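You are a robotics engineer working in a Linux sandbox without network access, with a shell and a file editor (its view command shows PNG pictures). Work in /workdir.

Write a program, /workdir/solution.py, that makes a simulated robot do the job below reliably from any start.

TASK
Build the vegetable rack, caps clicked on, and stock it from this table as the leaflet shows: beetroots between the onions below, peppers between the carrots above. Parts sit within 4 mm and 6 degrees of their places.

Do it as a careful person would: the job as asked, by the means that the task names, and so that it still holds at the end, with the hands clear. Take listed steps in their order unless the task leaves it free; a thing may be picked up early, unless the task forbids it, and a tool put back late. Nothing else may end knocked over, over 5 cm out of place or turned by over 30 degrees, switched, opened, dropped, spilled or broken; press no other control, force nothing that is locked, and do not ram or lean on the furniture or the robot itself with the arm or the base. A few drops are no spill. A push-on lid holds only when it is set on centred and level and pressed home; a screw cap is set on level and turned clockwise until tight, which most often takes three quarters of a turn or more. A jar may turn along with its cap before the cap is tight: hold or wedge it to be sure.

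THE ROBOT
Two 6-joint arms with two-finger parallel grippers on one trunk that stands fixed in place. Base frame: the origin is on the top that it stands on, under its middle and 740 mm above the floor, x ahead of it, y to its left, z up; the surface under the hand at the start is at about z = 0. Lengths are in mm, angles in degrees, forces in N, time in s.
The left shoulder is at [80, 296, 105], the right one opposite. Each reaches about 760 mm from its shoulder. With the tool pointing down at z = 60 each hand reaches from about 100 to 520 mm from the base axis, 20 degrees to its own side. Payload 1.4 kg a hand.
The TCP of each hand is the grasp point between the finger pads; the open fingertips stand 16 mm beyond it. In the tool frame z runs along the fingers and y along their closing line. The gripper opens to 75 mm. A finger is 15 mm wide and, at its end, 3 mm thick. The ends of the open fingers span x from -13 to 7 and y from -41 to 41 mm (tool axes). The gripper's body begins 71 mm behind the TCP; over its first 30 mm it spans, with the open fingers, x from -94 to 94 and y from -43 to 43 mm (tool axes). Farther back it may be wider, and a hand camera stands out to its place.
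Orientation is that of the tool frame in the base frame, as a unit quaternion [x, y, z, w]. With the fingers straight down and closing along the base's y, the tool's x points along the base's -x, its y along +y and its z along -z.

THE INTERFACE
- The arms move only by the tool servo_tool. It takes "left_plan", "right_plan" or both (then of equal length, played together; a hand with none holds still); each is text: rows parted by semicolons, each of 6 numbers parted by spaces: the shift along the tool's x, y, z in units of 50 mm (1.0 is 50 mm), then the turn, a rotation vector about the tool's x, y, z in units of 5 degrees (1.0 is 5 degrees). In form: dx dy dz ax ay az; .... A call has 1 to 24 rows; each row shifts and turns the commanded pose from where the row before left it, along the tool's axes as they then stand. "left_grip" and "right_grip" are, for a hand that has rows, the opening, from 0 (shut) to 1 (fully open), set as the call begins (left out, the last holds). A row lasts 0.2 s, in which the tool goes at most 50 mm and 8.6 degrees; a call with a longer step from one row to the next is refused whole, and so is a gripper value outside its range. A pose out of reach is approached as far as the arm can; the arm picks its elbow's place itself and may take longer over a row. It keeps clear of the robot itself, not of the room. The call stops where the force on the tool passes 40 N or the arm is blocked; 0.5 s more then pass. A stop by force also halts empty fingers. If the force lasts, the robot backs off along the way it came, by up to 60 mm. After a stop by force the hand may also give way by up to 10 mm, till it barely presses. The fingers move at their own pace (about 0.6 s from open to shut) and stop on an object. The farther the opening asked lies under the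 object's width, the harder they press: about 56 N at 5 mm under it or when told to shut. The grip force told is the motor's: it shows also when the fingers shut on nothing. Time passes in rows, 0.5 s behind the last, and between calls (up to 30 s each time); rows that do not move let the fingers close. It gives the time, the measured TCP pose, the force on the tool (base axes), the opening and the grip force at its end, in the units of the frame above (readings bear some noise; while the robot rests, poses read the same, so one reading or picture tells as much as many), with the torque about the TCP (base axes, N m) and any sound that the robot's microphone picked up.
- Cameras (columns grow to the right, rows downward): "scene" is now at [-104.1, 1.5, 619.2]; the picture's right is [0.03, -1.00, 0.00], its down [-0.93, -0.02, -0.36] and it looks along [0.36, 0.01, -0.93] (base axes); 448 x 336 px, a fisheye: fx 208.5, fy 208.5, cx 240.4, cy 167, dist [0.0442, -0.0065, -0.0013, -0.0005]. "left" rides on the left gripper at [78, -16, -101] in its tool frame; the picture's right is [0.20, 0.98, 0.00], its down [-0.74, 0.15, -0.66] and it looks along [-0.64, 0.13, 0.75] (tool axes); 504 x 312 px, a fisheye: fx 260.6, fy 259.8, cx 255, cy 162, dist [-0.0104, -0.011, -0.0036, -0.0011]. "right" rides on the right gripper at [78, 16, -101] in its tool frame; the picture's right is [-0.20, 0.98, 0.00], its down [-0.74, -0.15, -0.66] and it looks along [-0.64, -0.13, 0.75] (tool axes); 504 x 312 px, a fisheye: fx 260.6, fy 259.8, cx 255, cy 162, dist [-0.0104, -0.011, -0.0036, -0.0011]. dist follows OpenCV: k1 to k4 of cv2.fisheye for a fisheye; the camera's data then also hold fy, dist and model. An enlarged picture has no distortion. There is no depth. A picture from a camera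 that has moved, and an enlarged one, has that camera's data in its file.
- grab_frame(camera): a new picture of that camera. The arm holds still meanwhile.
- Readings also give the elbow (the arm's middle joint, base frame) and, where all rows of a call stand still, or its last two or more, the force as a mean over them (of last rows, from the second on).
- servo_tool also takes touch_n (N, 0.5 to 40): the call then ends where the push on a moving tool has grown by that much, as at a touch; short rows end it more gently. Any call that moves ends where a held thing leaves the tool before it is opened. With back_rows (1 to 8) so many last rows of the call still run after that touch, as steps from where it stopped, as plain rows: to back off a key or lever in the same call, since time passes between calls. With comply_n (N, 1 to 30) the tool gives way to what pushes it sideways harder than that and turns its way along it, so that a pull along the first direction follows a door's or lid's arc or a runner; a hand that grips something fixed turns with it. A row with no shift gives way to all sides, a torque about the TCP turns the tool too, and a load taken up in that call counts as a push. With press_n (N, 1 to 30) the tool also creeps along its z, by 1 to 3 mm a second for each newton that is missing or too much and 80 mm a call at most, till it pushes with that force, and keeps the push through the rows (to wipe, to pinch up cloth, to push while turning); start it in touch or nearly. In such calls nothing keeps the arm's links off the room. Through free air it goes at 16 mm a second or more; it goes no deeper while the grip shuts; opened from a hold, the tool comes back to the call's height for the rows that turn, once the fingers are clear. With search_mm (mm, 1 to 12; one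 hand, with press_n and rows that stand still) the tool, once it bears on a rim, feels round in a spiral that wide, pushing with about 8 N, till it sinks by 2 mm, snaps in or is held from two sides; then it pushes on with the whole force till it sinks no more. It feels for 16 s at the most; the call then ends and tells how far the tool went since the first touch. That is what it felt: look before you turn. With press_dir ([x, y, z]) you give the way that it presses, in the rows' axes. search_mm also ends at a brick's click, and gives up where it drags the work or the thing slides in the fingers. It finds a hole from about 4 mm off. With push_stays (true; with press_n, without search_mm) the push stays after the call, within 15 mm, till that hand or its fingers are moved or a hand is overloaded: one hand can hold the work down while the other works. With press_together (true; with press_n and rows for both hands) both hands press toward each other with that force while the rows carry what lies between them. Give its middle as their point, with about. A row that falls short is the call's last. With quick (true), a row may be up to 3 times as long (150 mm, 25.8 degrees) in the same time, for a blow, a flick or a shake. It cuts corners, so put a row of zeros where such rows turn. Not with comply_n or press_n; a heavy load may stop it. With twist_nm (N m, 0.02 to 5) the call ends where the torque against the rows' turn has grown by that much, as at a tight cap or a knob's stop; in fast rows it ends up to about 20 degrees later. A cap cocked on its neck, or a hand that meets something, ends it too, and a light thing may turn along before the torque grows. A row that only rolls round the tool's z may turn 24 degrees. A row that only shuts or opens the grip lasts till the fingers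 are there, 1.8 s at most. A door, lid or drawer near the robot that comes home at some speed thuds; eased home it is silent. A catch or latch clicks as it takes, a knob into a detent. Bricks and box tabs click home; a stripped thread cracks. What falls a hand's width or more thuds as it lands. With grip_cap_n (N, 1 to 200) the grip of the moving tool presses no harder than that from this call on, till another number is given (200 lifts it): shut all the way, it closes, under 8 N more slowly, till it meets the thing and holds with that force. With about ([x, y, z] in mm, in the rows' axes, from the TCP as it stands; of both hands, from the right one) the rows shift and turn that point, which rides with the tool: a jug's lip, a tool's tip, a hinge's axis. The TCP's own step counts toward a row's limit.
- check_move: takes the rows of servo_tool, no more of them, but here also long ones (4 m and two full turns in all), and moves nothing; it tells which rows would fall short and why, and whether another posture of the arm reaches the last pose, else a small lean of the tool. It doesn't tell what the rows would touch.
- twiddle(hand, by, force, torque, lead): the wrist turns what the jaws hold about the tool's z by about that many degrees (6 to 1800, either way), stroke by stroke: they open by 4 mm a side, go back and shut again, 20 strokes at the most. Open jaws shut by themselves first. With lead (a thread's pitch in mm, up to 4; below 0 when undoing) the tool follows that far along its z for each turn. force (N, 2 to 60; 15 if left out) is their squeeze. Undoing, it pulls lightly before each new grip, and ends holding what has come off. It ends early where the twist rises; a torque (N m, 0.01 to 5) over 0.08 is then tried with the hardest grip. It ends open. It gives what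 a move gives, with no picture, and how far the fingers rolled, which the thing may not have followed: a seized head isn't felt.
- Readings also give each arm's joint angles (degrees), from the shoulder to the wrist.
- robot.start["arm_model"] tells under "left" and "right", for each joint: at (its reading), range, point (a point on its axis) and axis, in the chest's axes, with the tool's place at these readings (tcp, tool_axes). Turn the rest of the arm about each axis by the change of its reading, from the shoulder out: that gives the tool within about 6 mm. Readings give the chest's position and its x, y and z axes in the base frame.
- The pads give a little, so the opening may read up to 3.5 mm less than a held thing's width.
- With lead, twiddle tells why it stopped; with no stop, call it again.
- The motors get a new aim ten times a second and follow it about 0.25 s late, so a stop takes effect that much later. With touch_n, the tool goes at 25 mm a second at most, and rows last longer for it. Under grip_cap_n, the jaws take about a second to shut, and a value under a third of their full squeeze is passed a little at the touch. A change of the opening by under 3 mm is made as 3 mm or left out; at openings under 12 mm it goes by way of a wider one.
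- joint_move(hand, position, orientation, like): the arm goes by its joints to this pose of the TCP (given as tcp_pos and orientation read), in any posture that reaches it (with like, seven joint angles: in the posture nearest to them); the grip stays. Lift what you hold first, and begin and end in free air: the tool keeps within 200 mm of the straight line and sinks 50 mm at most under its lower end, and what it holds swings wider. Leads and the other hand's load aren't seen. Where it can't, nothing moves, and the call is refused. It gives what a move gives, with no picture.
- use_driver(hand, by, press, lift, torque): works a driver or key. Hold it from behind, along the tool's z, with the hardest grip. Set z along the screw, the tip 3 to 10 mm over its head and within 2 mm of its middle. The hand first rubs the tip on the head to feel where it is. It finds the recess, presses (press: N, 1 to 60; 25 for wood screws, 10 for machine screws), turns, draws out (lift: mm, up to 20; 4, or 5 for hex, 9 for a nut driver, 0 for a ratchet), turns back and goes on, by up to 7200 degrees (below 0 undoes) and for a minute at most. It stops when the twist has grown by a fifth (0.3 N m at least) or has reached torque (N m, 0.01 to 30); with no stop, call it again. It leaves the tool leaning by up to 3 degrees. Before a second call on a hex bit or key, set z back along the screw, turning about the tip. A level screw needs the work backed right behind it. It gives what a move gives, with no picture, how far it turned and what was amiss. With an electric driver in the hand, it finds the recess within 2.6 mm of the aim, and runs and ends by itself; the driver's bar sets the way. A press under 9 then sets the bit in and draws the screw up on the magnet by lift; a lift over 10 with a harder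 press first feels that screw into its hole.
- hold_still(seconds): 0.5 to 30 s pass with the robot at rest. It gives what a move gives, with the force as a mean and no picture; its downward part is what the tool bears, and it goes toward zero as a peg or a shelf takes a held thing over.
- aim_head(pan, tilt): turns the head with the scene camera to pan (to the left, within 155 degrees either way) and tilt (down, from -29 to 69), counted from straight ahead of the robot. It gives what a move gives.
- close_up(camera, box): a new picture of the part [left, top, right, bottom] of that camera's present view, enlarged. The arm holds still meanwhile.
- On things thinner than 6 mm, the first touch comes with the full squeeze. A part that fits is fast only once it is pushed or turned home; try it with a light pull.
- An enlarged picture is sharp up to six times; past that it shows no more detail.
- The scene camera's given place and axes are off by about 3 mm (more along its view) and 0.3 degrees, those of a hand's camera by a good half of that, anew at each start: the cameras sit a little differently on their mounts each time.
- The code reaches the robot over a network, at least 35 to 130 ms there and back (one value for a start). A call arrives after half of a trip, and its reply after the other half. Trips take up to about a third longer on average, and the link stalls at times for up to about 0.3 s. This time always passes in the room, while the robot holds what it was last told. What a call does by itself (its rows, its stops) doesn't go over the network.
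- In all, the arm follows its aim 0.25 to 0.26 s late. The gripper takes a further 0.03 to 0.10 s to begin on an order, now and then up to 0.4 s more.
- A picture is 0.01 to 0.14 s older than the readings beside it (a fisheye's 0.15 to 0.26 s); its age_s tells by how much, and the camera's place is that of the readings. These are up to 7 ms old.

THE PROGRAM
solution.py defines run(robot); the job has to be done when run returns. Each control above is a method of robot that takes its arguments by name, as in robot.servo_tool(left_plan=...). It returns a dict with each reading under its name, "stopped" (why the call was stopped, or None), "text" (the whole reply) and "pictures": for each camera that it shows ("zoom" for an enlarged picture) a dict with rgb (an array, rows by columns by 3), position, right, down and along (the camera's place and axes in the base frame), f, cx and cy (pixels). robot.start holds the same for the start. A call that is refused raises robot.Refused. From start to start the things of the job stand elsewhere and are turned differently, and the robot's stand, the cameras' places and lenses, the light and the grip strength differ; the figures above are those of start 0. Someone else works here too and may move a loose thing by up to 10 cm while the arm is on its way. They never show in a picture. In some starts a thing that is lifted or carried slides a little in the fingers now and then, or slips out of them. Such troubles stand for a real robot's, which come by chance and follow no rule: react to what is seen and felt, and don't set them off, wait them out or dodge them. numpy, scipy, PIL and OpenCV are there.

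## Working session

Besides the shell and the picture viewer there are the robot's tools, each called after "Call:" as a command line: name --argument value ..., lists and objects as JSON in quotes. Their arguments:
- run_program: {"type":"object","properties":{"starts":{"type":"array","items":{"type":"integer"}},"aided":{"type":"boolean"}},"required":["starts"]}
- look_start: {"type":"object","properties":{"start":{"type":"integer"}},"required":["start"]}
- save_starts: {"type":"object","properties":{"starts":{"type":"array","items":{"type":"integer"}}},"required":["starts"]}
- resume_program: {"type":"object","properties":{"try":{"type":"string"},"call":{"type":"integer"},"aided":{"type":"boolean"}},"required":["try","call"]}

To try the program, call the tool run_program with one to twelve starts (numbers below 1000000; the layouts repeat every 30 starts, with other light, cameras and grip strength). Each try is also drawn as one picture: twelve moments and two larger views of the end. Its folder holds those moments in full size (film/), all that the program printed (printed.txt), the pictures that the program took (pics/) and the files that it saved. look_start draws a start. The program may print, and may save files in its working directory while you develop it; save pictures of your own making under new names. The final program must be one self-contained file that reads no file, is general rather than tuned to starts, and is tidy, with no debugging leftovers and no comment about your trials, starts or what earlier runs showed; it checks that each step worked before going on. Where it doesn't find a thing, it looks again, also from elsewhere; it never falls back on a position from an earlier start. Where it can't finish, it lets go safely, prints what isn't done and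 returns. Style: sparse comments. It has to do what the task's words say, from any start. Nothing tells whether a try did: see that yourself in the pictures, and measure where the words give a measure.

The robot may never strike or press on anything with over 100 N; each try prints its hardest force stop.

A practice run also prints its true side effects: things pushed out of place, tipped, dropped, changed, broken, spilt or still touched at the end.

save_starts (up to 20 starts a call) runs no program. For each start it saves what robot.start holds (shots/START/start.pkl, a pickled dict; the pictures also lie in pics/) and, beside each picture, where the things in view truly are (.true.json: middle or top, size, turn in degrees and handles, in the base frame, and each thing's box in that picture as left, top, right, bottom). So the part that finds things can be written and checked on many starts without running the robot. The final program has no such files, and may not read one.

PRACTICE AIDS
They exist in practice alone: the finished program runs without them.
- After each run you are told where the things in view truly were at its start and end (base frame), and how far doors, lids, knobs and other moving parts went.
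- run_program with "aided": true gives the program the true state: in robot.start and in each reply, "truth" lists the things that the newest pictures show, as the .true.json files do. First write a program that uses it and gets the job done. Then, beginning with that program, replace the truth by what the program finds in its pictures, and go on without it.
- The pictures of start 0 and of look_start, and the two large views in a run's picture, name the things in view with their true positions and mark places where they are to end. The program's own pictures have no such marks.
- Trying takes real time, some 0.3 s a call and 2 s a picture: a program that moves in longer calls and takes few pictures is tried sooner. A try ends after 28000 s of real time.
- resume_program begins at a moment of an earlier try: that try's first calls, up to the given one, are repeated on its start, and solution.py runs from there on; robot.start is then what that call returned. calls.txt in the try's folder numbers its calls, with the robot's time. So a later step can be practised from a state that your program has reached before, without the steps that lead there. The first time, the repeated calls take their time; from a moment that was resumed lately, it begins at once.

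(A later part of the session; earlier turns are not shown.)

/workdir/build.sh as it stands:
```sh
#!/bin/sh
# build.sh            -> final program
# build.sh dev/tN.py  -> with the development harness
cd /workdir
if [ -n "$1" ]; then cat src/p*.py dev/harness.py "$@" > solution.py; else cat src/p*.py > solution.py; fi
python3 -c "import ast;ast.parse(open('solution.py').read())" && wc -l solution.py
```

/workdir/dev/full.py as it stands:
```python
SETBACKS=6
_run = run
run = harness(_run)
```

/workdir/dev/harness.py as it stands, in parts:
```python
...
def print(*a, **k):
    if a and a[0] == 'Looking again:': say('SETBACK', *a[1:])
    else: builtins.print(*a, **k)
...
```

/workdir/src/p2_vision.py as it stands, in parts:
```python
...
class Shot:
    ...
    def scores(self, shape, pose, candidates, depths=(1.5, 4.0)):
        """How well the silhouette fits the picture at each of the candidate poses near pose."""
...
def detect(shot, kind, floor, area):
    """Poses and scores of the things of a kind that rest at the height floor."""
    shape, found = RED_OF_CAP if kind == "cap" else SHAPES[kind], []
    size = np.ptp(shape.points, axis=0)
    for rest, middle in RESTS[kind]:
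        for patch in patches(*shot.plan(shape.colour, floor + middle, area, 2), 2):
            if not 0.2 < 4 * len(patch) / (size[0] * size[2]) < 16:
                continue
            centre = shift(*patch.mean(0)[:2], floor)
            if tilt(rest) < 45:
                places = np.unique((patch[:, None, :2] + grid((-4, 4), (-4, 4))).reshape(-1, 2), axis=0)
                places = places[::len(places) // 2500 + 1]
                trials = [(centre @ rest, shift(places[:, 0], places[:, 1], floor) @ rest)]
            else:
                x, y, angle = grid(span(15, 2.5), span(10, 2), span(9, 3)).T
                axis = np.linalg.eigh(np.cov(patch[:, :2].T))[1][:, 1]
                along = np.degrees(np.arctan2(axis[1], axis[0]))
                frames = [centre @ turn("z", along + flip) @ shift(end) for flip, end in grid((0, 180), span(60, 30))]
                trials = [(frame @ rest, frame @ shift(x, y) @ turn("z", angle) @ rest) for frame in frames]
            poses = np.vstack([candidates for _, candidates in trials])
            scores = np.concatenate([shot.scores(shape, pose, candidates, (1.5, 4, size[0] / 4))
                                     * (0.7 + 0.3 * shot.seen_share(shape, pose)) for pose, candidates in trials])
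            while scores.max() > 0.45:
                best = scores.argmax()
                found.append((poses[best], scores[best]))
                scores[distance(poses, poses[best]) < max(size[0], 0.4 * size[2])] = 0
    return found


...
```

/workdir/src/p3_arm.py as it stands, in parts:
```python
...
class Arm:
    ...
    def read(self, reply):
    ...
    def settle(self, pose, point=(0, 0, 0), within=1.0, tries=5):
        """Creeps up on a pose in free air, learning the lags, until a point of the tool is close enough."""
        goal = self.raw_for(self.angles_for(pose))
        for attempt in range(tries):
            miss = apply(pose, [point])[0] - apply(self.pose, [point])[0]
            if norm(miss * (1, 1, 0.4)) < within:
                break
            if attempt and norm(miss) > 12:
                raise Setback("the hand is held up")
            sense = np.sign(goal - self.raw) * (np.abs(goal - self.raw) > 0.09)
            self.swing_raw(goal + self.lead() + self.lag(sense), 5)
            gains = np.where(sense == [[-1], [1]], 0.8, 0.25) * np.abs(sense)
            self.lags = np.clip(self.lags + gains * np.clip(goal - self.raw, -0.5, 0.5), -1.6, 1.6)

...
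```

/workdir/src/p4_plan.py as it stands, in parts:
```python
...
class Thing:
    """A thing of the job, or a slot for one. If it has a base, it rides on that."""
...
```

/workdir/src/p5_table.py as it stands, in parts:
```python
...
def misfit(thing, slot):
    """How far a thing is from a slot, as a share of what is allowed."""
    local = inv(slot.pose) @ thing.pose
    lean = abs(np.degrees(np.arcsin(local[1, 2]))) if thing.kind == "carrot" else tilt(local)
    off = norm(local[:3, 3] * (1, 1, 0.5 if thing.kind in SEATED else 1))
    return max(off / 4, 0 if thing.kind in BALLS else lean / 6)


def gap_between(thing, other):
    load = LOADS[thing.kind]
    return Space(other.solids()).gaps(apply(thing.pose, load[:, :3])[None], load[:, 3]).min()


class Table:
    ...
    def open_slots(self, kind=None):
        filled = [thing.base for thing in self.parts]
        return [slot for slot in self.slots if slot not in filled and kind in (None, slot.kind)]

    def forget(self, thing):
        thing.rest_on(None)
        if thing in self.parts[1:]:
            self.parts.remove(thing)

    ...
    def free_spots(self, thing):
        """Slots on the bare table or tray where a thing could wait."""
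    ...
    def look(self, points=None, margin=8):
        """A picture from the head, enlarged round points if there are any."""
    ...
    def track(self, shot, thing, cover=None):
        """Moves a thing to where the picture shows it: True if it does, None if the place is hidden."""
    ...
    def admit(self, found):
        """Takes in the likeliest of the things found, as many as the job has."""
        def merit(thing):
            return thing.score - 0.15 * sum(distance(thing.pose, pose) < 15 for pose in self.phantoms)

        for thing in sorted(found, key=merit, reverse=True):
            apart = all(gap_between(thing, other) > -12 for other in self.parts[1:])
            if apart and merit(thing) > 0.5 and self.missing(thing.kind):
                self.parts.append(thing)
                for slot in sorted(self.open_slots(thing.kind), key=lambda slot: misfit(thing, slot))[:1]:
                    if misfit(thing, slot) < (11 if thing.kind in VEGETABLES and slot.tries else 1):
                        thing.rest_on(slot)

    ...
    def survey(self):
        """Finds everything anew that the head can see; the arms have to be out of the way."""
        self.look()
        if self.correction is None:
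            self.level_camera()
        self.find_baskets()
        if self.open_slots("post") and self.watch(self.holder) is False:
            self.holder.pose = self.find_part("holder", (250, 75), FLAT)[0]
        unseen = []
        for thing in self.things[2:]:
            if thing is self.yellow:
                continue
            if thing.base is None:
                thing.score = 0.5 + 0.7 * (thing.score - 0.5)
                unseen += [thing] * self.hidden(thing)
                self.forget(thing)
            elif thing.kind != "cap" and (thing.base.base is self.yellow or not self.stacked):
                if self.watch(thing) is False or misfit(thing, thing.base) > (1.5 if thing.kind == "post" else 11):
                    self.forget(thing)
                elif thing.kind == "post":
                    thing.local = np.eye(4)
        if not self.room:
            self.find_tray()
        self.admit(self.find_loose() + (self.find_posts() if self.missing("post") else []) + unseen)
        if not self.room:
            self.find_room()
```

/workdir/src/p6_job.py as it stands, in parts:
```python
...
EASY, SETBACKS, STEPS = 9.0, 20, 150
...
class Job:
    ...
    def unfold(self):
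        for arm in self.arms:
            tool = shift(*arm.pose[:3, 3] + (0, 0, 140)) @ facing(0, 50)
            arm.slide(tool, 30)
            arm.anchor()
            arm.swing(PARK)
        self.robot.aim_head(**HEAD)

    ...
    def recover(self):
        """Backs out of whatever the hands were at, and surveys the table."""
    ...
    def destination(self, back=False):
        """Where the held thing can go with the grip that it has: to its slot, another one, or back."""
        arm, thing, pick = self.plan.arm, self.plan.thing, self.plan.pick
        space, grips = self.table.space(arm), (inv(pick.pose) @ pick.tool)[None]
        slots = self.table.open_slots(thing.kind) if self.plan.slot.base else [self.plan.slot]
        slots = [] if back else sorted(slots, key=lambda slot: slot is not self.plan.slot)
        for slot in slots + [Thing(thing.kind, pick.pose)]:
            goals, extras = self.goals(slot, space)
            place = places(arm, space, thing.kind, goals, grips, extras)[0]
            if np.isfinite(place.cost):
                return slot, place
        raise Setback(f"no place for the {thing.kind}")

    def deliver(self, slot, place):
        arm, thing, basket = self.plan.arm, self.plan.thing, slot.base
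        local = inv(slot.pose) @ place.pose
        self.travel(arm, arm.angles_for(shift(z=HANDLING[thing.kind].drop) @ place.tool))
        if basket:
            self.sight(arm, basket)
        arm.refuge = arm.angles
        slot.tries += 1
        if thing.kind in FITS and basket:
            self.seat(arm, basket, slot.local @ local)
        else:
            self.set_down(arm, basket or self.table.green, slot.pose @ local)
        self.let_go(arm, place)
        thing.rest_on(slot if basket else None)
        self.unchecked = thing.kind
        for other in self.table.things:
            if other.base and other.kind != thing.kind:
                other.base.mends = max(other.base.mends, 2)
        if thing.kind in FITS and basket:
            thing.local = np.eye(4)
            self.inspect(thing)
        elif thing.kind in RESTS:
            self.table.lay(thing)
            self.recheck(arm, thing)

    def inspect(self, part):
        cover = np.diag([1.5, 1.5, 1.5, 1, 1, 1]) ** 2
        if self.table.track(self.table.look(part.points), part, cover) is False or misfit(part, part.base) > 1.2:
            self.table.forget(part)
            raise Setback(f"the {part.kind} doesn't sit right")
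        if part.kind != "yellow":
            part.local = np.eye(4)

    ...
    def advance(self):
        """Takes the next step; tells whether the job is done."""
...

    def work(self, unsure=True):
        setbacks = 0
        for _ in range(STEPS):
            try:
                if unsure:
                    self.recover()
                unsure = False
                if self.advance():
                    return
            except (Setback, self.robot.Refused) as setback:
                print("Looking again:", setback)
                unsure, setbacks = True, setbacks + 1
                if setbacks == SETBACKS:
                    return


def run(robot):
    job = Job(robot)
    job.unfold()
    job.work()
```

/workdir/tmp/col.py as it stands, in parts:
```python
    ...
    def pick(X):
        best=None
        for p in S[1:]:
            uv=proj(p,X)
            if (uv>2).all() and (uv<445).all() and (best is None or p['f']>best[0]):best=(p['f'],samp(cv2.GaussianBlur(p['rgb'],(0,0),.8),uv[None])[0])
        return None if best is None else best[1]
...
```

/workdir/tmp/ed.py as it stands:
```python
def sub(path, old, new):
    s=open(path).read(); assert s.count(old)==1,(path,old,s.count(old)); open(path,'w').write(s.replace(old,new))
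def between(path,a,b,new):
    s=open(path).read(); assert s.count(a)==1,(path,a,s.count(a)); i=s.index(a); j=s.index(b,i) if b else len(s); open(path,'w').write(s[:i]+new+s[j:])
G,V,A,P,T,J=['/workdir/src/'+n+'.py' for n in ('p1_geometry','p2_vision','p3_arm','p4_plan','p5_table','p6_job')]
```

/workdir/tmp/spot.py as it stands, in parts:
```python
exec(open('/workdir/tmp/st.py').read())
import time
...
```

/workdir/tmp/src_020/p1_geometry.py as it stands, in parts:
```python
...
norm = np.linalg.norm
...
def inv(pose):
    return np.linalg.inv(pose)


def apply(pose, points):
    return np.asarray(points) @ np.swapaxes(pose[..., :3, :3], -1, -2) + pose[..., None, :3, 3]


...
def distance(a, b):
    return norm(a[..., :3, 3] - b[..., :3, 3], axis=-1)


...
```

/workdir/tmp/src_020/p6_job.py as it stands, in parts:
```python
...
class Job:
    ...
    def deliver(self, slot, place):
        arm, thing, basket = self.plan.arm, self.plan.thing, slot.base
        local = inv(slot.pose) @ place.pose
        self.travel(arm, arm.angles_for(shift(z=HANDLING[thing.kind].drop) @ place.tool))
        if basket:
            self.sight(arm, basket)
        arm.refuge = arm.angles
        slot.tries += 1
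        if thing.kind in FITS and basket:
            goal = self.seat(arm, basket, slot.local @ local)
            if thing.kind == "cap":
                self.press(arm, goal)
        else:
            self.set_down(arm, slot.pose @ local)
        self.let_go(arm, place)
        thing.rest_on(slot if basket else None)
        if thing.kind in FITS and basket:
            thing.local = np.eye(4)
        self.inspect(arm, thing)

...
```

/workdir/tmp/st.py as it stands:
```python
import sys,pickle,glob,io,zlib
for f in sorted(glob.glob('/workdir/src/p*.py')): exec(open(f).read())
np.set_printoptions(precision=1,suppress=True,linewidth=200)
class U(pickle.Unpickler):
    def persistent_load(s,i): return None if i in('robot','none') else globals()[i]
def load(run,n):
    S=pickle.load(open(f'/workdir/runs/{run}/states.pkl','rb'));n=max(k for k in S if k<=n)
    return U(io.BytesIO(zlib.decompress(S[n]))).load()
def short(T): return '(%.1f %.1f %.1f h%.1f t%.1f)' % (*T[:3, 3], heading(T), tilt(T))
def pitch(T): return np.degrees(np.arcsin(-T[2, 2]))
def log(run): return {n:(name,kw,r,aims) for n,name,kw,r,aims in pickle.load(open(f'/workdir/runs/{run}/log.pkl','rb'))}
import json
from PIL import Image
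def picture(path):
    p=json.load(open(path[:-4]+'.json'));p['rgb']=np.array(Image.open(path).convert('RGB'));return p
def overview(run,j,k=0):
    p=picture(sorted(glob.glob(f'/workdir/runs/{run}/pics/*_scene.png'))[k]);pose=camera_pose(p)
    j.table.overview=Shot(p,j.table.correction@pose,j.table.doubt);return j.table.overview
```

```bash
cd /workdir && python3 - <<'E'
exec(open('tmp/ed.py').read())
sub(T,'thing.score = 0.5 + 0.7 * (thing.score - 0.5)','thing.score = min(thing.score, 0.72)')
sub(T,'gap_between(thing, other) > -12','gap_between(thing, other) > -8')
sub('tmp/st.py',"    return U(io.BytesIO(zlib.decompress(S[n]))).load()","""    j=U(io.BytesIO(zlib.decompress(S[n]))).load()
    j.table.__dict__.setdefault('phantoms',[])
    for a in j.arms: a.__dict__.setdefault('sore',[])
    return j""")
E
OMP_NUM_THREADS=1 python3 tmp/spot.py carrot,cap 021_start4 021_start18 021_start9 021_start0 | grep -E 'IN|start|carrot'; grep -h 'SETBACK' runs/02*/log.txt | cut -d']' -f2 | sort | uniq -c; grep -h 'PLACED cap' runs/021*/log.txt | cut -c1-150
```

```text
021_start4 4s {}
       carrot [ 407.4 -368.1   14. ] 0.95 [5.6 1.1 0. ] -179
       carrot [ 415.3 -308.4   14. ] 0.51 [ -2.3 -58.6   0. ] 1
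       carrot [ 474.8 -354.6   14. ] 0.92 [5.2 2.6 0. ] 178
       carrot [ 472.7 -415.1   14. ] 0.52 [ 7.3 63.1  0. ] -5
       carrot [ 472.1 -357.2   14. ] 0.82 [7.9 5.2 0. ] -178
   IN  carrot [ 407.4 -368.    14. ] 0.96 [5.6 1.  0. ] -179
       carrot [ 415.2 -308.3   14. ] 0.52 [ -2.2 -58.7   0. ] 1
       carrot [ 474.8 -354.8   14. ] 0.94 [5.2 2.8 0. ] 178
       carrot [ 472.7 -415.3   14. ] 0.51 [ 7.3 63.3  0. ] -5
   IN  cap [ 397.5 -479.5    0. ] 0.89 None 
   IN  cap [ 453.7 -485.5    0. ] 0.91 None 
       carrot [ 407.2 -367.1   14. ] 0.93 [5.8 0.1 0. ] -180
       carrot [ 415.  -307.3   14. ] 0.62 [ -2.  -59.7   0. ] 0
       carrot [ 474.3 -355.3   14. ] 0.91 [5.7 3.3 0. ] 178
       carrot [ 474.3 -292.5   14. ] 0.54 [  5.7 -59.5   0. ] 4
       carrot [ 472.1 -415.8   14. ] 0.51 [ 7.9 63.8  0. ] -5
       carrot [ 407.2 -368.6   14. ] 0.96 [5.8 1.6 0. ] -179
       carrot [ 415.3 -308.9   14. ] 0.52 [ -2.3 -58.1   0. ] 1
       carrot [ 408.3 -436.8   14. ] 0.49 [ 4.7 69.8  0. ] -5
   IN  carrot [ 474.8 -354.4   14. ] 0.95 [5.2 2.4 0. ] 178
       carrot [ 472.8 -414.8   14. ] 0.53 [ 7.2 62.8  0. ] -5
   IN  cap [ 425.6 -214.7    0. ] 0.95 None 
   IN  cap [ 499.9 -242.7    0. ] 0.94 None 
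021_start18 4s {}
       carrot [351.7 156.   14. ] 0.89 [-1.7 -4.   0. ] 179
       carrot [356.6 216.1  14. ] 0.49 [ -6.6 -64.1   0. ] 2
       carrot [470.9 108.   14. ] 0.46 [  3.1 -24.    0. ] 7
       carrot [351.2 153.3  14. ] 0.76 [-1.2 -1.3  0. ] -179
       carrot [ 590.3 -371.6   14. ] 0.60 None -180
   IN  cap [377.5  -8.    0. ] 0.91 None 
       carrot [351.5 155.4  14. ] 0.92 [-1.5 -3.4  0. ] 179
       carrot [356.6 215.4  14. ] 0.51 [ -6.6 -63.4   0. ] 2
   IN  cap [425.6 152.5   0. ] 0.84 None 
   IN  carrot [351.7 155.1  14. ] 0.93 [-1.7 -3.1  0. ] 179
       carrot [356.6 215.1  14. ] 0.59 [ -6.6 -63.1   0. ] 2
   IN  carrot [476.   84.3  14. ] 0.94 [-2.  -0.3  0. ] -180
       carrot [478.2  24.   14. ] 0.49 [-4.2 60.   0. ] -3
   IN  cap [419.6 104.4   0. ] 0.85 None 
   IN  cap [425.6  34.1   0. ] 0.89 None 
021_start9 4s {}
       carrot [384.8  12.4  14. ] 0.96 [ 1.2 -3.4  0. ] 179
       carrot [397.   71.4  14. ] 0.53 [-11.  -62.4   0. ] 2
       carrot [366.8 -45.6  14. ] 0.46 [19.2 54.6  0. ] -169
       carrot [463.7  17.4  14. ] 0.96 [ 0.3 -1.4  0. ] 180
       carrot [474.9 -42.1  14. ] 0.51 [-10.9  58.1   0. ] -3
   IN  cap [ 485.8 -132.4    0. ] 0.91 None 
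       carrot [384.7  12.4  14. ] 0.97 [ 1.3 -3.4  0. ] 179
       carrot [396.9  71.4  14. ] 0.54 [-10.9 -62.4   0. ] 2
       carrot [366.7 -45.6  14. ] 0.47 [19.3 54.6  0. ] -169
       carrot [463.5  17.6  14. ] 0.96 [ 0.5 -1.6  0. ] 180
       carrot [476.7 -41.3  14. ] 0.59 [-12.7  57.3   0. ] -3
   IN  cap [ 395.5 -102.3    0. ] 0.91 None 
       carrot [387.5  13.4  14. ] 0.82 [-1.5 -4.4  0. ] -178
       carrot [448.6  14.7  14. ] 0.65 [15.4  1.3  0. ] 166
   IN  carrot [384.6  12.1  14. ] 0.98 [ 1.4 -3.1  0. ] 179
       carrot [383.5 -53.9  14. ] 0.54 [ 2.5 62.9  0. ] -7
       carrot [396.8  71.1  14. ] 0.54 [-10.8 -62.1   0. ] 2
   IN  carrot [463.3  18.1  14. ] 0.99 [ 0.7 -2.1  0. ] 180
       carrot [474.5 -41.3  14. ] 0.63 [-10.5  57.3   0. ] -0
   IN  cap [465.8 130.4   0. ] 0.92 None 
   IN  cap [391.5 126.4   0. ] 0.92 None 
021_start0 3s {}
       carrot [419.  -56.9  14. ] 0.85 [-0.  -1.1  0. ] 178
       carrot [ 417.1 -117.1   14. ] 0.46 [ 1.9 59.1  0. ] 13
       carrot [480.1 -52.6  14. ] 0.93 [-1.1  2.6  0. ] 180
       carrot [ 474.3 -112.8   14. ] 0.50 [ 4.7 62.8  0. ] -0
   IN  carrot [419.  -56.9  14. ] 0.87 [-0.  -1.1  0. ] 178
       carrot [ 417.2 -117.1   14. ] 0.47 [ 1.8 59.1  0. ] 13
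   IN  carrot [480.2 -52.1  14. ] 0.96 [-1.2  2.1  0. ] 180
       carrot [ 476.3 -112.3   14. ] 0.49 [ 2.7 62.3  0. ] -3
   IN  cap [ 411.6 -174.5    0. ] 0.67 None 
   IN  cap [ 457.7 -194.6    0. ] 0.92 None 
       carrot [419.  -56.8  14. ] 0.84 [ 0.  -1.2  0. ] 178
       carrot [ 419.  -117.2   14. ] 0.46 [ 0.  59.2  0. ] 13
       carrot [480.  -52.7  14. ] 0.92 [-1.   2.7  0. ] 180
       carrot [ 474.2 -112.9   14. ] 0.51 [ 4.8 62.9  0. ] -3
       carrot [425.3 -58.9  14. ] 0.79 [-6.3  0.9  0. ] 6
       carrot [480.3 -52.6  14. ] 0.87 [-1.3  2.6  0. ] -180
   IN  cap [427.6  74.3   0. ] 0.90 None 
   IN  cap [542. -22.   0.] 0.89 None 
      5  SETBACK no free way
      2  SETBACK no way to move a beetroot
      4  SETBACK no way to move a cap
      1  SETBACK no way to move a carrot
      7  SETBACK no way to move a onion
      1  SETBACK stopped in row 1 (left hand): the force on the tool passed its limit at 40 N (the readings are from after the stop); the commanded pose is now the measured one
      1  SETBACK the beetroot is not where it was
      3  SETBACK the green basket is not where it was
      2  SETBACK the green part is not to be seen
     14  SETBACK the hand is held up
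      6  SETBACK the holder part is not to be seen
      3  SETBACK the onion is not where it was
      1  SETBACK the post doesn't sit right
[332 513s] PLACED cap (265.9 -42.0 189.1 h107.1 t0.1) local [-0.5 -1.   0.7] misfit 0.29 TRUE None
[366 571s] PLACED cap (170.3 -72.4 188.6 h107.4 t0.3) local [-1.1 -0.3  0.4] misfit 0.30 TRUE None
[407 642s] PLACED cap (95.0 169.9 188.6 h107.2 t0.6) local [-0.1 -0.3  0.1] misfit 0.10 TRUE None
[443 703s] PLACED cap (190.7 199.9 189.3 h107.3 t0.6) local [ 0.3 -0.9  0.7] misfit 0.24 TRUE None
[510 807s] PLACED cap (301.5 -216.5 189.1 h93.1 t0.3) local [-0.4 -1.5  1.3] misfit 0.42 TRUE (array([0.1, 0.3, 2. ]), -56.0, 0)
[544 857s] PLACED cap (314.6 -470.1 189.2 h92.9 t0.6) local [-0.7 -0.7  1.2] misfit 0.30 TRUE (array([-0.3, -0.4,  2. ]), -157.0, 0)
[583 913s] PLACED cap (214.2 -474.6 188.1 h93.0 t0.4) local [0. 0. 0.] misfit 0.00 TRUE (array([   0.6, -101.5,    2. ]), -156.0, 0)
[636 986s] PLACED cap (201.0 -221.6 189.2 h93.0 t0.9) local [ 0.6 -1.3  0.3] misfit 0.36 TRUE None
[525 773s] PLACED cap (341.2 -40.6 190.1 h6.4 t0.2) local [1.1 0.4 0.9] misfit 0.32 TRUE None
[563 825s] PLACED cap (89.4 -68.9 188.9 h6.6 t1.3) local [0.8 0.6 0.2] misfit 0.26 TRUE None
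[606 893s] PLACED cap (78.0 31.5 189.7 h6.5 t0.5) local [1.2 1.7 0.5] misfit 0.52 TRUE None
[652 968s] PLACED cap (329.9 58.9 190.3 h6.2 t0.2) local [0.9 0.5 0.9] misfit 0.29 TRUE (array([ 0.5, -0.1,  3. ]), 3.0, 0)
[112 184s] PLACED cap (278.7 150.9 -0.1 h-0.0 t0.1) local LOOSE misfit -1.00 TRUE None
[439 714s] PLACED cap (349.9 -51.3 189.1 h13.0 t0.6) local [ 0.7 -0.8  0.9] misfit 0.30 TRUE None
[481 775s] PLACED cap (327.3 47.0 189.7 h13.0 t0.8) local [0.8 0.6 0.6] misfit 0.25 TRUE None
[522 846s] PLACED cap (102.0 -107.7 188.7 h12.9 t0.8) local [0. 0. 0.] misfit 0.00 TRUE None
[564 908s] PLACED cap (79.8 -11.3 191.3 h13.3 t0.8) local [ 0.3 -0.5  0.2] misfit 0.16 TRUE None
[310 467s] PLACED cap (335.6 -216.0 189.8 h81.8 t0.5) local [-0.1 -1.2  1.1] misfit 0.32 TRUE (array([-0.2, -0.9,  3. ]), -35.0, 0)
[342 517s] PLACED cap (298.3 -467.4 189.9 h81.6 t0.4) local [-0.8 -0.3  0.9] misfit 0.24 TRUE None
[380 580s] PLACED cap (199.4 -452.4 190.4 h81.5 t0.6) local [-0.6 -0.8  1.3] misfit 0.30 TRUE None
[414 635s] PLACED cap (236.5 -201.6 189.4 h81.5 t0.9) local [-0.3 -0.7  0.5] misfit 0.20 TRUE (array([-252.8, -100.1,    3. ]), -16.0, 0)
[334 530s] PLACED cap (298.0 -81.2 190.1 h96.4 t0.4) local [-0.6 -0.8  0.7] misfit 0.26 TRUE None
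[370 588s] PLACED cap (270.2 171.2 189.9 h96.3 t0.5) local [ 0.6 -0.7  0.7] misfit 0.25 TRUE None
[424 661s] PLACED cap (198.1 -91.5 189.8 h96.2 t0.5) local [-0.7 -0.7  0.6] misfit 0.27 TRUE None
[471 740s] PLACED cap (171.1 160.1 189.8 h96.2 t0.1) local [ 0.  -0.7  0.4] misfit 0.19 TRUE None
[364 561s] PLACED cap (298.1 -139.2 190.1 h96.8 t0.5) local [-0.4 -1.   0.8] misfit 0.29 TRUE None
[401 622s] PLACED cap (266.9 112.5 189.4 h96.9 t0.0) local [0. 0. 0.] misfit 0.00 TRUE None
[445 694s] PLACED cap (168.4 100.7 189.7 h96.6 t0.3) local [-0.1 -0.3  0.2] misfit 0.09 TRUE None
```

```bash
cd /workdir && python3 - <<'E'
exec(open('tmp/ed.py').read())
sub(V,'''                scores[distance(poses, poses[best]) < max(size[0], 0.4 * size[2])] = 0
''','''                scores[(np.abs(apply(inv(poses[best]), poses[:, :3, 3])) < 0.8 * size).all(1)] = 0
''')
sub(J,'''    def inspect(self, part):
        cover = np.diag([1.5, 1.5, 1.5, 1, 1, 1]) ** 2
        if self.table.track(self.table.look(part.points), part, cover) is False or misfit(part, part.base) > 1.2:
            self.table.forget(part)
''','''    def inspect(self, arm, part):
        cover = np.diag([1.5, 1.5, 1.5, 1, 1, 1]) ** 2
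        seen = self.table.track(self.table.look(part.points), part, cover)
        if seen is False and not self.table.track(arm.look(), part, cover) or misfit(part, part.base) > 1.2:
            self.table.forget(part)
''')
sub(J,'self.inspect(thing)','self.inspect(arm, thing)')
E
grep 'SETBACK' runs/02[12]*/log.txt | cut -c6-120
```

```text
021_start0/log.txt:[34 50s] SETBACK the green basket is not where it was
021_start0/log.txt:[181 286s] SETBACK the hand is held up
021_start0/log.txt:[202 312s] SETBACK the hand is held up
021_start0/log.txt:[293 406s] SETBACK the hand is held up
021_start0/log.txt:[321 439s] SETBACK the hand is held up
021_start18/log.txt:[487 786s] SETBACK the hand is held up
021_start18/log.txt:[509 825s] SETBACK the hand is held up
021_start18/log.txt:[531 866s] SETBACK the hand is held up
021_start18/log.txt:[553 906s] SETBACK the hand is held up
021_start18/log.txt:[575 949s] SETBACK the hand is held up
021_start2/log.txt:[649 1006s] SETBACK the hand is held up
021_start2/log.txt:[664 1034s] SETBACK the hand is held up
021_start2/log.txt:[680 1062s] SETBACK the hand is held up
021_start2/log.txt:[697 1090s] SETBACK the hand is held up
021_start2/log.txt:[712 1118s] SETBACK the hand is held up
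021_start23/log.txt:[692 1024s] SETBACK no free way
021_start25/log.txt:[33 45s] SETBACK the green basket is not where it was
021_start25/log.txt:[315 491s] SETBACK no free way
021_start25/log.txt:[395 643s] SETBACK no free way
021_start4/log.txt:[421 640s] SETBACK no way to move a carrot
021_start5/log.txt:[252 418s] SETBACK no free way
021_start9/log.txt:[271 436s] SETBACK no free way
021_start9/log.txt:[445 694s] SETBACK no way to move a cap
021_start9/log.txt:[459 702s] SETBACK no way to move a cap
021_start9/log.txt:[471 702s] SETBACK no way to move a cap
021_start9/log.txt:[483 702s] SETBACK no way to move a cap
```

```bash
cd /workdir && python3 - <<'E'
exec(open('tmp/ed.py').read())
sub(A,'''            if attempt and norm(miss) > 12:
''','''            if attempt and norm(miss) > 12:
                self.adrift = True
''')
sub(J,'for slot in slots + [Thing(thing.kind, pick.pose)]:','for slot in slots + [Thing(thing.kind, pick.pose)] + self.table.free_spots(thing):')
between(J,'    def work(self',None,'''    def work(self, unsure=True):
        """Tells whether the job got done."""
        setbacks = 0
        for _ in range(STEPS):
            try:
                if unsure:
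                    self.recover()
                unsure = False
                if self.advance():
                    return True
            except (Setback, self.robot.Refused) as setback:
                print("Looking again:", setback)
                unsure, setbacks = True, setbacks + 1
                if setbacks == SETBACKS:
                    break
        return False

    def give_up(self):
        """Sets down what a hand still holds, clears the hands and tells what is left to do."""
        for _ in range(3):
            with contextlib.suppress(Setback, self.robot.Refused):
                self.recover()
                if not any(arm.held for arm in self.arms):
                    break
                self.deliver(*self.destination(back=True))
        left = [slot.kind for slot in self.table.open_slots()]
        print("Not done:", ", ".join(f"{left.count(kind)} x {kind}" for kind in dict.fromkeys(left)) or "last check")


def run(robot):
    job = Job(robot)
    job.unfold()
    if not job.work():
        job.give_up()
''')
E
./build.sh dev/full.py
```

```text
2228 solution.py
```

Call:
run_program --starts '[30,32,34,39,48,55,51,45]' --aided true

```text
start 30: the program ran to its end; ended at 1860 s after 1263 calls; force stops 0; side effects: none; picture: runs/023_start30/film.png
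truly, at the start (base frame, mm): green basket middle [290.0, -85.0, 31.0], turned -92.0 degrees; yellow basket middle [326.0, 189.0, 31.0], turned 2.0 degrees; rack post middle [225.0, 350.0, 101.0], turned -91.0 degrees; rack post middle [285.0, 348.0, 101.0], turned -91.0 degrees; rack post middle [345.0, 347.0, 101.0], turned -91.0 degrees; rack post middle [405.0, 345.0, 101.0], turned -91.0 degrees; red onion middle [243.0, -306.0, 29.0], turned -94.0 degrees; red onion middle [340.0, -387.0, 29.0], turned 66.0 degrees; red onion middle [328.0, -470.0, 29.0], turned 106.0 degrees; red onion middle [429.0, -401.0, 29.0], turned -174.0 degrees; beetroot middle [237.0, -384.0, 27.0], turned -55.0 degrees; beetroot middle [444.0, -317.0, 27.0], turned 145.0 degrees; green pepper middle [228.0, -470.0, 42.0], turned -15.0 degrees; green pepper middle [344.0, -310.0, 42.0], turned 25.0 degrees; carrot middle [419.0, -58.0, 14.0], turned -90.0 degrees; carrot middle [479.0, -50.0, 14.0], turned 87.0 degrees
truly, at the end (base frame, mm): green basket middle [290.0, -85.0, 31.0], turned -92.0 degrees; yellow basket middle [290.0, -84.0, 157.0], turned 88.0 degrees; rack post middle [335.0, -213.0, 107.0], turned 148.0 degrees; rack post middle [235.0, -209.0, 107.0], turned -152.0 degrees; rack post middle [346.0, 40.0, 107.0], turned -149.0 degrees; rack post middle [246.0, 44.0, 107.0], turned -152.0 degrees; red onion middle [253.0, -158.0, 29.0], turned 14.0 degrees; red onion middle [258.0, -11.0, 29.0], turned 154.0 degrees; red onion middle [329.0, -14.0, 29.0], turned -108.0 degrees; beetroot middle [254.0, -83.0, 27.0], turned -118.0 degrees; green pepper middle [295.0, -37.0, 168.0], turned 124.0 degrees; green pepper middle [289.0, -128.0, 168.0], turned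 62.0 degrees; carrot middle [242.0, -82.0, 144.0], turned 87.0 degrees; carrot middle [340.0, -87.0, 144.0], turned 87.0 degrees; post cap middle [335.0, -213.0, 200.0], turned -119.0 degrees; post cap middle [345.0, 40.0, 199.0], turned -79.0 degrees
[349 558s] SETBACK the hand is held up
[386 594s] SETBACK out of reach
[685 967s] SETBACK no free way
[1263 1856s] END real 2989s

start 32: the program ran to its end; ended at 1548 s after 1031 calls; force stops 0; side effects: none; picture: runs/023_start32/film.png
truly, at the start (base frame, mm): green basket middle [251.0, -343.0, 31.0], turned -87.0 degrees; yellow basket middle [319.0, -85.0, 31.0], turned 177.0 degrees; rack post middle [244.0, 76.0, 101.0], turned -94.0 degrees; rack post middle [304.0, 72.0, 101.0], turned -94.0 degrees; rack post middle [364.0, 68.0, 101.0], turned -94.0 degrees; rack post middle [424.0, 64.0, 101.0], turned -94.0 degrees; red onion middle [142.0, -610.0, 29.0], turned -81.0 degrees; red onion middle [255.0, -666.0, 29.0], turned 79.0 degrees; red onion middle [262.0, -750.0, 29.0], turned 119.0 degrees; red onion middle [345.0, -660.0, 29.0], turned -161.0 degrees; beetroot middle [153.0, -687.0, 27.0], turned -42.0 degrees; beetroot middle [340.0, -575.0, 27.0], turned 158.0 degrees; green pepper middle [164.0, -772.0, 42.0], turned -2.0 degrees; green pepper middle [241.0, -590.0, 42.0], turned 38.0 degrees; carrot middle [410.0, -352.0, 14.0], turned -98.0 degrees; carrot middle [487.0, -347.0, 14.0], turned 83.0 degrees
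truly, at the end (base frame, mm): green basket middle [251.0, -343.0, 31.0], turned -87.0 degrees; yellow basket middle [252.0, -343.0, 157.0], turned 93.0 degrees; rack post middle [209.0, -472.0, 107.0], turned 117.0 degrees; rack post middle [195.0, -219.0, 107.0], turned -117.0 degrees; rack post middle [309.0, -467.0, 107.0], turned -154.0 degrees; rack post middle [294.0, -214.0, 107.0], turned -117.0 degrees; red onion middle [222.0, -419.0, 29.0], turned -58.0 degrees; red onion middle [281.0, -267.0, 29.0], turned 132.0 degrees; red onion middle [215.0, -274.0, 29.0], turned -98.0 degrees; red onion middle [289.0, -416.0, 29.0], turned -79.0 degrees; beetroot middle [218.0, -345.0, 27.0], turned -49.0 degrees; beetroot middle [287.0, -341.0, 27.0], turned -150.0 degrees; green pepper middle [251.0, -300.0, 168.0], turned 96.0 degrees; green pepper middle [256.0, -388.0, 168.0], turned 37.0 degrees; carrot middle [303.0, -341.0, 144.0], turned 94.0 degrees; carrot middle [205.0, -347.0, 144.0], turned 92.0 degrees
[649 985s] SETBACK no free way
[1031 1545s] END real 2579s

start 34: the program ran to its end; ended at 1428 s after 992 calls; force stops 0; side effects: none; picture: runs/023_start34/film.png
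truly, at the start (base frame, mm): green basket middle [272.0, -332.0, 31.0], turned -98.0 degrees; yellow basket middle [264.0, -78.0, 31.0], turned 0.0 degrees; rack post middle [168.0, 53.0, 101.0], turned -91.0 degrees; rack post middle [228.0, 52.0, 101.0], turned -91.0 degrees; rack post middle [288.0, 51.0, 101.0], turned -91.0 degrees; rack post middle [348.0, 51.0, 101.0], turned -91.0 degrees; red onion middle [149.0, -576.0, 29.0], turned -86.0 degrees; red onion middle [256.0, -642.0, 29.0], turned 74.0 degrees; red onion middle [255.0, -727.0, 29.0], turned 114.0 degrees; red onion middle [346.0, -645.0, 29.0], turned -166.0 degrees; beetroot middle [153.0, -653.0, 27.0], turned -47.0 degrees; beetroot middle [349.0, -559.0, 27.0], turned 153.0 degrees; green pepper middle [156.0, -740.0, 42.0], turned -7.0 degrees; green pepper middle [249.0, -566.0, 42.0], turned 33.0 degrees; carrot middle [413.0, -367.0, 14.0], turned -95.0 degrees; carrot middle [480.0, -352.0, 14.0], turned 89.0 degrees
truly, at the end (base frame, mm): green basket middle [272.0, -332.0, 31.0], turned -98.0 degrees; yellow basket middle [272.0, -332.0, 157.0], turned -98.0 degrees; rack post middle [205.0, -450.0, 107.0], turned 137.0 degrees; rack post middle [241.0, -200.0, 107.0], turned -128.0 degrees; rack post middle [304.0, -465.0, 107.0], turned 180.0 degrees; rack post middle [340.0, -214.0, 107.0], turned -104.0 degrees; red onion middle [249.0, -255.0, 29.0], turned 155.0 degrees; red onion middle [230.0, -400.0, 29.0], turned 156.0 degrees; beetroot middle [239.0, -328.0, 27.0], turned -76.0 degrees; green pepper middle [271.0, -378.0, 168.0], turned 58.0 degrees; green pepper middle [282.0, -289.0, 168.0], turned 75.0 degrees; carrot middle [324.0, -340.0, 145.0], turned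 82.0 degrees; carrot middle [224.0, -326.0, 144.0], turned 81.0 degrees; post cap middle [304.0, -465.0, 200.0], turned -18.0 degrees; post cap middle [205.0, -450.0, 199.0], turned -71.0 degrees; post cap middle [340.0, -214.0, 199.0], turned -48.0 degrees
[992 1426s] END real 2317s

start 39: the program ran to its end; ended at 1451 s after 965 calls; force stops 0; side effects: none; picture: runs/023_start39/film.png
truly, at the start (base frame, mm): green basket middle [233.0, -21.0, 31.0], turned -83.0 degrees; yellow basket middle [412.0, 242.0, 31.0], turned -1.0 degrees; rack post middle [280.0, 415.0, 101.0], turned -86.0 degrees; rack post middle [340.0, 419.0, 101.0], turned -86.0 degrees; rack post middle [400.0, 423.0, 101.0], turned -86.0 degrees; red onion middle [229.0, -257.0, 29.0], turned -95.0 degrees; red onion middle [325.0, -339.0, 29.0], turned 65.0 degrees; red onion middle [311.0, -423.0, 29.0], turned 105.0 degrees; red onion middle [413.0, -355.0, 29.0], turned -175.0 degrees; beetroot middle [221.0, -335.0, 27.0], turned -56.0 degrees; beetroot middle [429.0, -271.0, 27.0], turned 144.0 degrees; green pepper middle [211.0, -421.0, 42.0], turned -16.0 degrees; green pepper middle [330.0, -262.0, 42.0], turned 24.0 degrees; carrot middle [386.0, 9.0, 14.0], turned -98.0 degrees; carrot middle [464.0, 16.0, 14.0], turned 103.0 degrees; post cap middle [397.0, -104.0, 9.0], turned 81.0 degrees
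truly, at the end (base frame, mm): green basket middle [233.0, -21.0, 31.0], turned -83.0 degrees; yellow basket middle [234.0, -20.0, 157.0], turned -83.0 degrees; rack post middle [298.0, -140.0, 107.0], turned -174.0 degrees; rack post middle [199.0, -152.0, 107.0], turned -173.0 degrees; rack post middle [169.0, 99.0, 107.0], turned -143.0 degrees; rack post middle [268.0, 111.0, 107.0], turned -147.0 degrees; red onion middle [208.0, -97.0, 29.0], turned 41.0 degrees; red onion middle [191.0, 48.0, 29.0], turned 162.0 degrees; beetroot middle [198.0, -26.0, 27.0], turned -79.0 degrees; green pepper middle [230.0, 25.0, 168.0], turned 141.0 degrees; green pepper middle [241.0, -64.0, 168.0], turned 71.0 degrees; carrot middle [187.0, -26.0, 144.0], turned 96.0 degrees; carrot middle [283.0, -15.0, 144.0], turned 98.0 degrees; post cap middle [298.0, -140.0, 200.0], turned 3.0 degrees; post cap middle [199.0, -152.0, 199.0], turned -90.0 degrees; post cap middle [169.0, 99.0, 200.0], turned -21.0 degrees
[965 1447s] END real 2356s

start 48: the program ran to its end; ended at 1607 s after 1011 calls; force stops 0; side effects: none; picture: runs/023_start48/film.png
truly, at the start (base frame, mm): green basket middle [177.0, 62.0, 31.0], turned -73.0 degrees; yellow basket middle [334.0, 355.0, 31.0], turned 0.0 degrees; rack post middle [132.0, 523.0, 101.0], turned -99.0 degrees; rack post middle [191.0, 514.0, 101.0], turned -99.0 degrees; rack post middle [250.0, 504.0, 101.0], turned -99.0 degrees; rack post middle [309.0, 495.0, 101.0], turned -99.0 degrees; red onion middle [227.0, -174.0, 29.0], turned -92.0 degrees; red onion middle [328.0, -251.0, 29.0], turned 68.0 degrees; red onion middle [319.0, -335.0, 29.0], turned 108.0 degrees; red onion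 middle [417.0, -262.0, 29.0], turned -172.0 degrees; beetroot middle [224.0, -252.0, 27.0], turned -53.0 degrees; beetroot middle [428.0, -177.0, 27.0], turned 147.0 degrees; green pepper middle [219.0, -339.0, 42.0], turned -13.0 degrees; green pepper middle [328.0, -174.0, 42.0], turned 27.0 degrees; carrot middle [350.0, 152.0, 14.0], turned -91.0 degrees; carrot middle [474.0, 84.0, 14.0], turned 93.0 degrees
truly, at the end (base frame, mm): green basket middle [177.0, 62.0, 31.0], turned -73.0 degrees; yellow basket middle [177.0, 62.0, 157.0], turned -73.0 degrees; rack post middle [92.0, 168.0, 107.0], turned 131.0 degrees; rack post middle [188.0, 198.0, 107.0], turned 167.0 degrees; rack post middle [263.0, -43.0, 107.0], turned 142.0 degrees; rack post middle [167.0, -73.0, 107.0], turned 174.0 degrees; red onion middle [122.0, 122.0, 29.0], turned 145.0 degrees; red onion middle [166.0, -16.0, 29.0], turned 145.0 degrees; beetroot middle [144.0, 53.0, 27.0], turned -116.0 degrees; green pepper middle [164.0, 105.0, 168.0], turned 144.0 degrees; green pepper middle [191.0, 19.0, 168.0], turned 84.0 degrees; carrot middle [129.0, 47.0, 145.0], turned 107.0 degrees; carrot middle [226.0, 77.0, 144.0], turned 107.0 degrees; post cap middle [92.0, 168.0, 199.0], turned -51.0 degrees; post cap middle [263.0, -43.0, 199.0], turned 133.0 degrees; post cap middle [187.0, 198.0, 200.0], turned -107.0 degrees
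[526 802s] SETBACK the fingers missed the cap
[578 879s] SETBACK the cap is not where it was
[635 978s] SETBACK the cap is not where it was
[652 999s] SETBACK the cap is not where it was
[755 1227s] SETBACK a cap is not to be found
[1011 1603s] END real 2536s

start 55: the program ran to its end; ended at 1391 s after 969 calls; force stops 0; side effects: none; picture: runs/023_start55/film.png
truly, at the start (base frame, mm): green basket middle [210.0, 35.0, 31.0], turned -177.0 degrees; yellow basket middle [412.0, 311.0, 31.0], turned -3.0 degrees; rack post middle [317.0, 457.0, 101.0], turned -88.0 degrees; rack post middle [377.0, 459.0, 101.0], turned -88.0 degrees; rack post middle [437.0, 462.0, 101.0], turned -88.0 degrees; rack post middle [497.0, 464.0, 101.0], turned -88.0 degrees; red onion middle [195.0, -205.0, 29.0], turned -79.0 degrees; red onion middle [311.0, -257.0, 29.0], turned 81.0 degrees; red onion middle [320.0, -341.0, 29.0], turned 121.0 degrees; red onion middle [400.0, -248.0, 29.0], turned -159.0 degrees; beetroot middle [210.0, -281.0, 27.0], turned -40.0 degrees; beetroot middle [392.0, -163.0, 27.0], turned 160.0 degrees; green pepper middle [224.0, -367.0, 42.0], turned 0.0 degrees; green pepper middle [294.0, -182.0, 42.0], turned 40.0 degrees; carrot middle [406.0, 57.0, 14.0], turned -100.0 degrees; carrot middle [488.0, 65.0, 14.0], turned 91.0 degrees
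truly, at the end (base frame, mm): green basket middle [231.0, -24.0, 31.0], turned -178.0 degrees; yellow basket middle [231.0, -23.0, 157.0], turned 1.0 degrees; rack post middle [103.0, 23.0, 107.0], turned 156.0 degrees; rack post middle [106.0, -77.0, 107.0], turned -178.0 degrees; rack post middle [359.0, -70.0, 107.0], turned -153.0 degrees; rack post middle [356.0, 30.0, 107.0], turned -148.0 degrees; red onion middle [156.0, 9.0, 29.0], turned -147.0 degrees; red onion middle [158.0, -58.0, 29.0], turned 113.0 degrees; green pepper middle [274.0, -21.0, 168.0], turned 133.0 degrees; green pepper middle [187.0, -23.0, 168.0], turned 102.0 degrees; carrot middle [229.0, 27.0, 144.0], turned 2.0 degrees; carrot middle [231.0, -73.0, 144.0], turned 1.0 degrees; post cap middle [356.0, 30.0, 200.0], turned -62.0 degrees; post cap middle [103.0, 24.0, 199.0], turned 169.0 degrees; post cap middle [359.0, -70.0, 199.0], turned -143.0 degrees; post cap middle [106.0, -76.0, 200.0], turned 168.0 degrees
[47 72s] SETBACK the green basket is not where it was
[969 1387s] END real 2279s

start 51: the program ran to its end; ended at 1382 s after 952 calls; force stops 0; side effects: none; picture: runs/023_start51/film.png
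truly, at the start (base frame, mm): green basket middle [275.0, -239.0, 31.0], turned -88.0 degrees; yellow basket middle [268.0, 7.0, 31.0], turned -179.0 degrees; rack post middle [244.0, 153.0, 101.0], turned -87.0 degrees; rack post middle [303.0, 155.0, 101.0], turned -87.0 degrees; rack post middle [363.0, 158.0, 101.0], turned -87.0 degrees; rack post middle [423.0, 161.0, 101.0], turned -87.0 degrees; red onion middle [174.0, -488.0, 29.0], turned -100.0 degrees; red onion middle [263.0, -578.0, 29.0], turned 60.0 degrees; red onion middle [242.0, -660.0, 29.0], turned 100.0 degrees; red onion middle [349.0, -601.0, 29.0], turned -180.0 degrees; beetroot middle [160.0, -564.0, 27.0], turned -61.0 degrees; beetroot middle [373.0, -519.0, 27.0], turned 139.0 degrees; green pepper middle [143.0, -649.0, 42.0], turned -21.0 degrees; green pepper middle [274.0, -501.0, 42.0], turned 19.0 degrees; carrot middle [400.0, -269.0, 14.0], turned -90.0 degrees; carrot middle [472.0, -256.0, 14.0], turned 85.0 degrees
truly, at the end (base frame, mm): green basket middle [274.0, -239.0, 31.0], turned -88.0 degrees; yellow basket middle [273.0, -239.0, 157.0], turned 92.0 degrees; rack post middle [329.0, -363.0, 107.0], turned -173.0 degrees; rack post middle [229.0, -367.0, 107.0], turned -172.0 degrees; rack post middle [319.0, -111.0, 107.0], turned -118.0 degrees; rack post middle [219.0, -115.0, 107.0], turned -143.0 degrees; red onion middle [244.0, -312.0, 29.0], turned 68.0 degrees; red onion middle [304.0, -163.0, 29.0], turned 113.0 degrees; red onion middle [237.0, -167.0, 29.0], turned -68.0 degrees; beetroot middle [240.0, -240.0, 27.0], turned 113.0 degrees; green pepper middle [272.0, -195.0, 168.0], turned 42.0 degrees; green pepper middle [278.0, -281.0,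 168.0], turned 91.0 degrees; carrot middle [226.0, -241.0, 144.0], turned 92.0 degrees; carrot middle [325.0, -234.0, 144.0], turned 93.0 degrees; post cap middle [318.0, -110.0, 200.0], turned -59.0 degrees; post cap middle [218.0, -114.0, 199.0], turned -38.0 degrees
[886 1288s] SETBACK no free way
[952 1380s] END real 2307s

start 45: the program ran to its end; ended at 1406 s after 904 calls; force stops 0; side effects: none; picture: runs/023_start45/film.png
truly, at the start (base frame, mm): green basket middle [255.0, -271.0, 31.0], turned -78.0 degrees; yellow basket middle [321.0, -9.0, 31.0], turned 1.0 degrees; rack post middle [327.0, 152.0, 101.0], turned -92.0 degrees; rack post middle [387.0, 150.0, 101.0], turned -92.0 degrees; rack post middle [447.0, 147.0, 101.0], turned -92.0 degrees; rack post middle [506.0, 145.0, 101.0], turned -92.0 degrees; red onion middle [171.0, -520.0, 29.0], turned -94.0 degrees; red onion middle [270.0, -600.0, 29.0], turned 67.0 degrees; red onion middle [258.0, -684.0, 29.0], turned 107.0 degrees; red onion middle [358.0, -613.0, 29.0], turned -173.0 degrees; beetroot middle [166.0, -598.0, 27.0], turned -55.0 degrees; beetroot middle [372.0, -529.0, 27.0], turned 145.0 degrees; green pepper middle [158.0, -684.0, 42.0], turned -15.0 degrees; green pepper middle [272.0, -523.0, 42.0], turned 25.0 degrees; carrot middle [414.0, -237.0, 14.0], turned -92.0 degrees; carrot middle [481.0, -257.0, 14.0], turned 90.0 degrees
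truly, at the end (base frame, mm): green basket middle [238.0, -296.0, 31.0], turned -78.0 degrees; yellow basket middle [239.0, -296.0, 157.0], turned -78.0 degrees; rack post middle [260.0, -162.0, 107.0], turned -141.0 degrees; rack post middle [162.0, -183.0, 107.0], turned -138.0 degrees; red onion middle [286.0, -360.0, 29.0], turned -162.0 degrees; red onion middle [255.0, -217.0, 29.0], turned 119.0 degrees; red onion middle [189.0, -233.0, 29.0], turned -102.0 degrees; red onion middle [222.0, -376.0, 29.0], turned 168.0 degrees; beetroot middle [203.0, -303.0, 27.0], turned -123.0 degrees; beetroot middle [272.0, -290.0, 27.0], turned -31.0 degrees; green pepper middle [158.0, -684.0, 42.0], turned -15.0 degrees; green pepper middle [272.0, -523.0, 42.0], turned 25.0 degrees; carrot middle [226.0, -300.0, 145.0], turned -82.0 degrees; carrot middle [289.0, -287.0, 144.0], turned -78.0 degrees; post cap middle [218.0, -430.0, 200.0], turned -115.0 degrees; post cap middle [261.0, -161.0, 200.0], turned -90.0 degrees
[717 1107s] SETBACK no free way
[773 1198s] SETBACK no free way
[863 1340s] SETBACK no way to move a pepper
[873 1340s] SETBACK no way to move a pepper
[883 1340s] SETBACK no way to move a pepper
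[894 1340s] SETBACK no way to move a pepper
Not done: 2 x pepper
[904 1340s] END real 2327s
```

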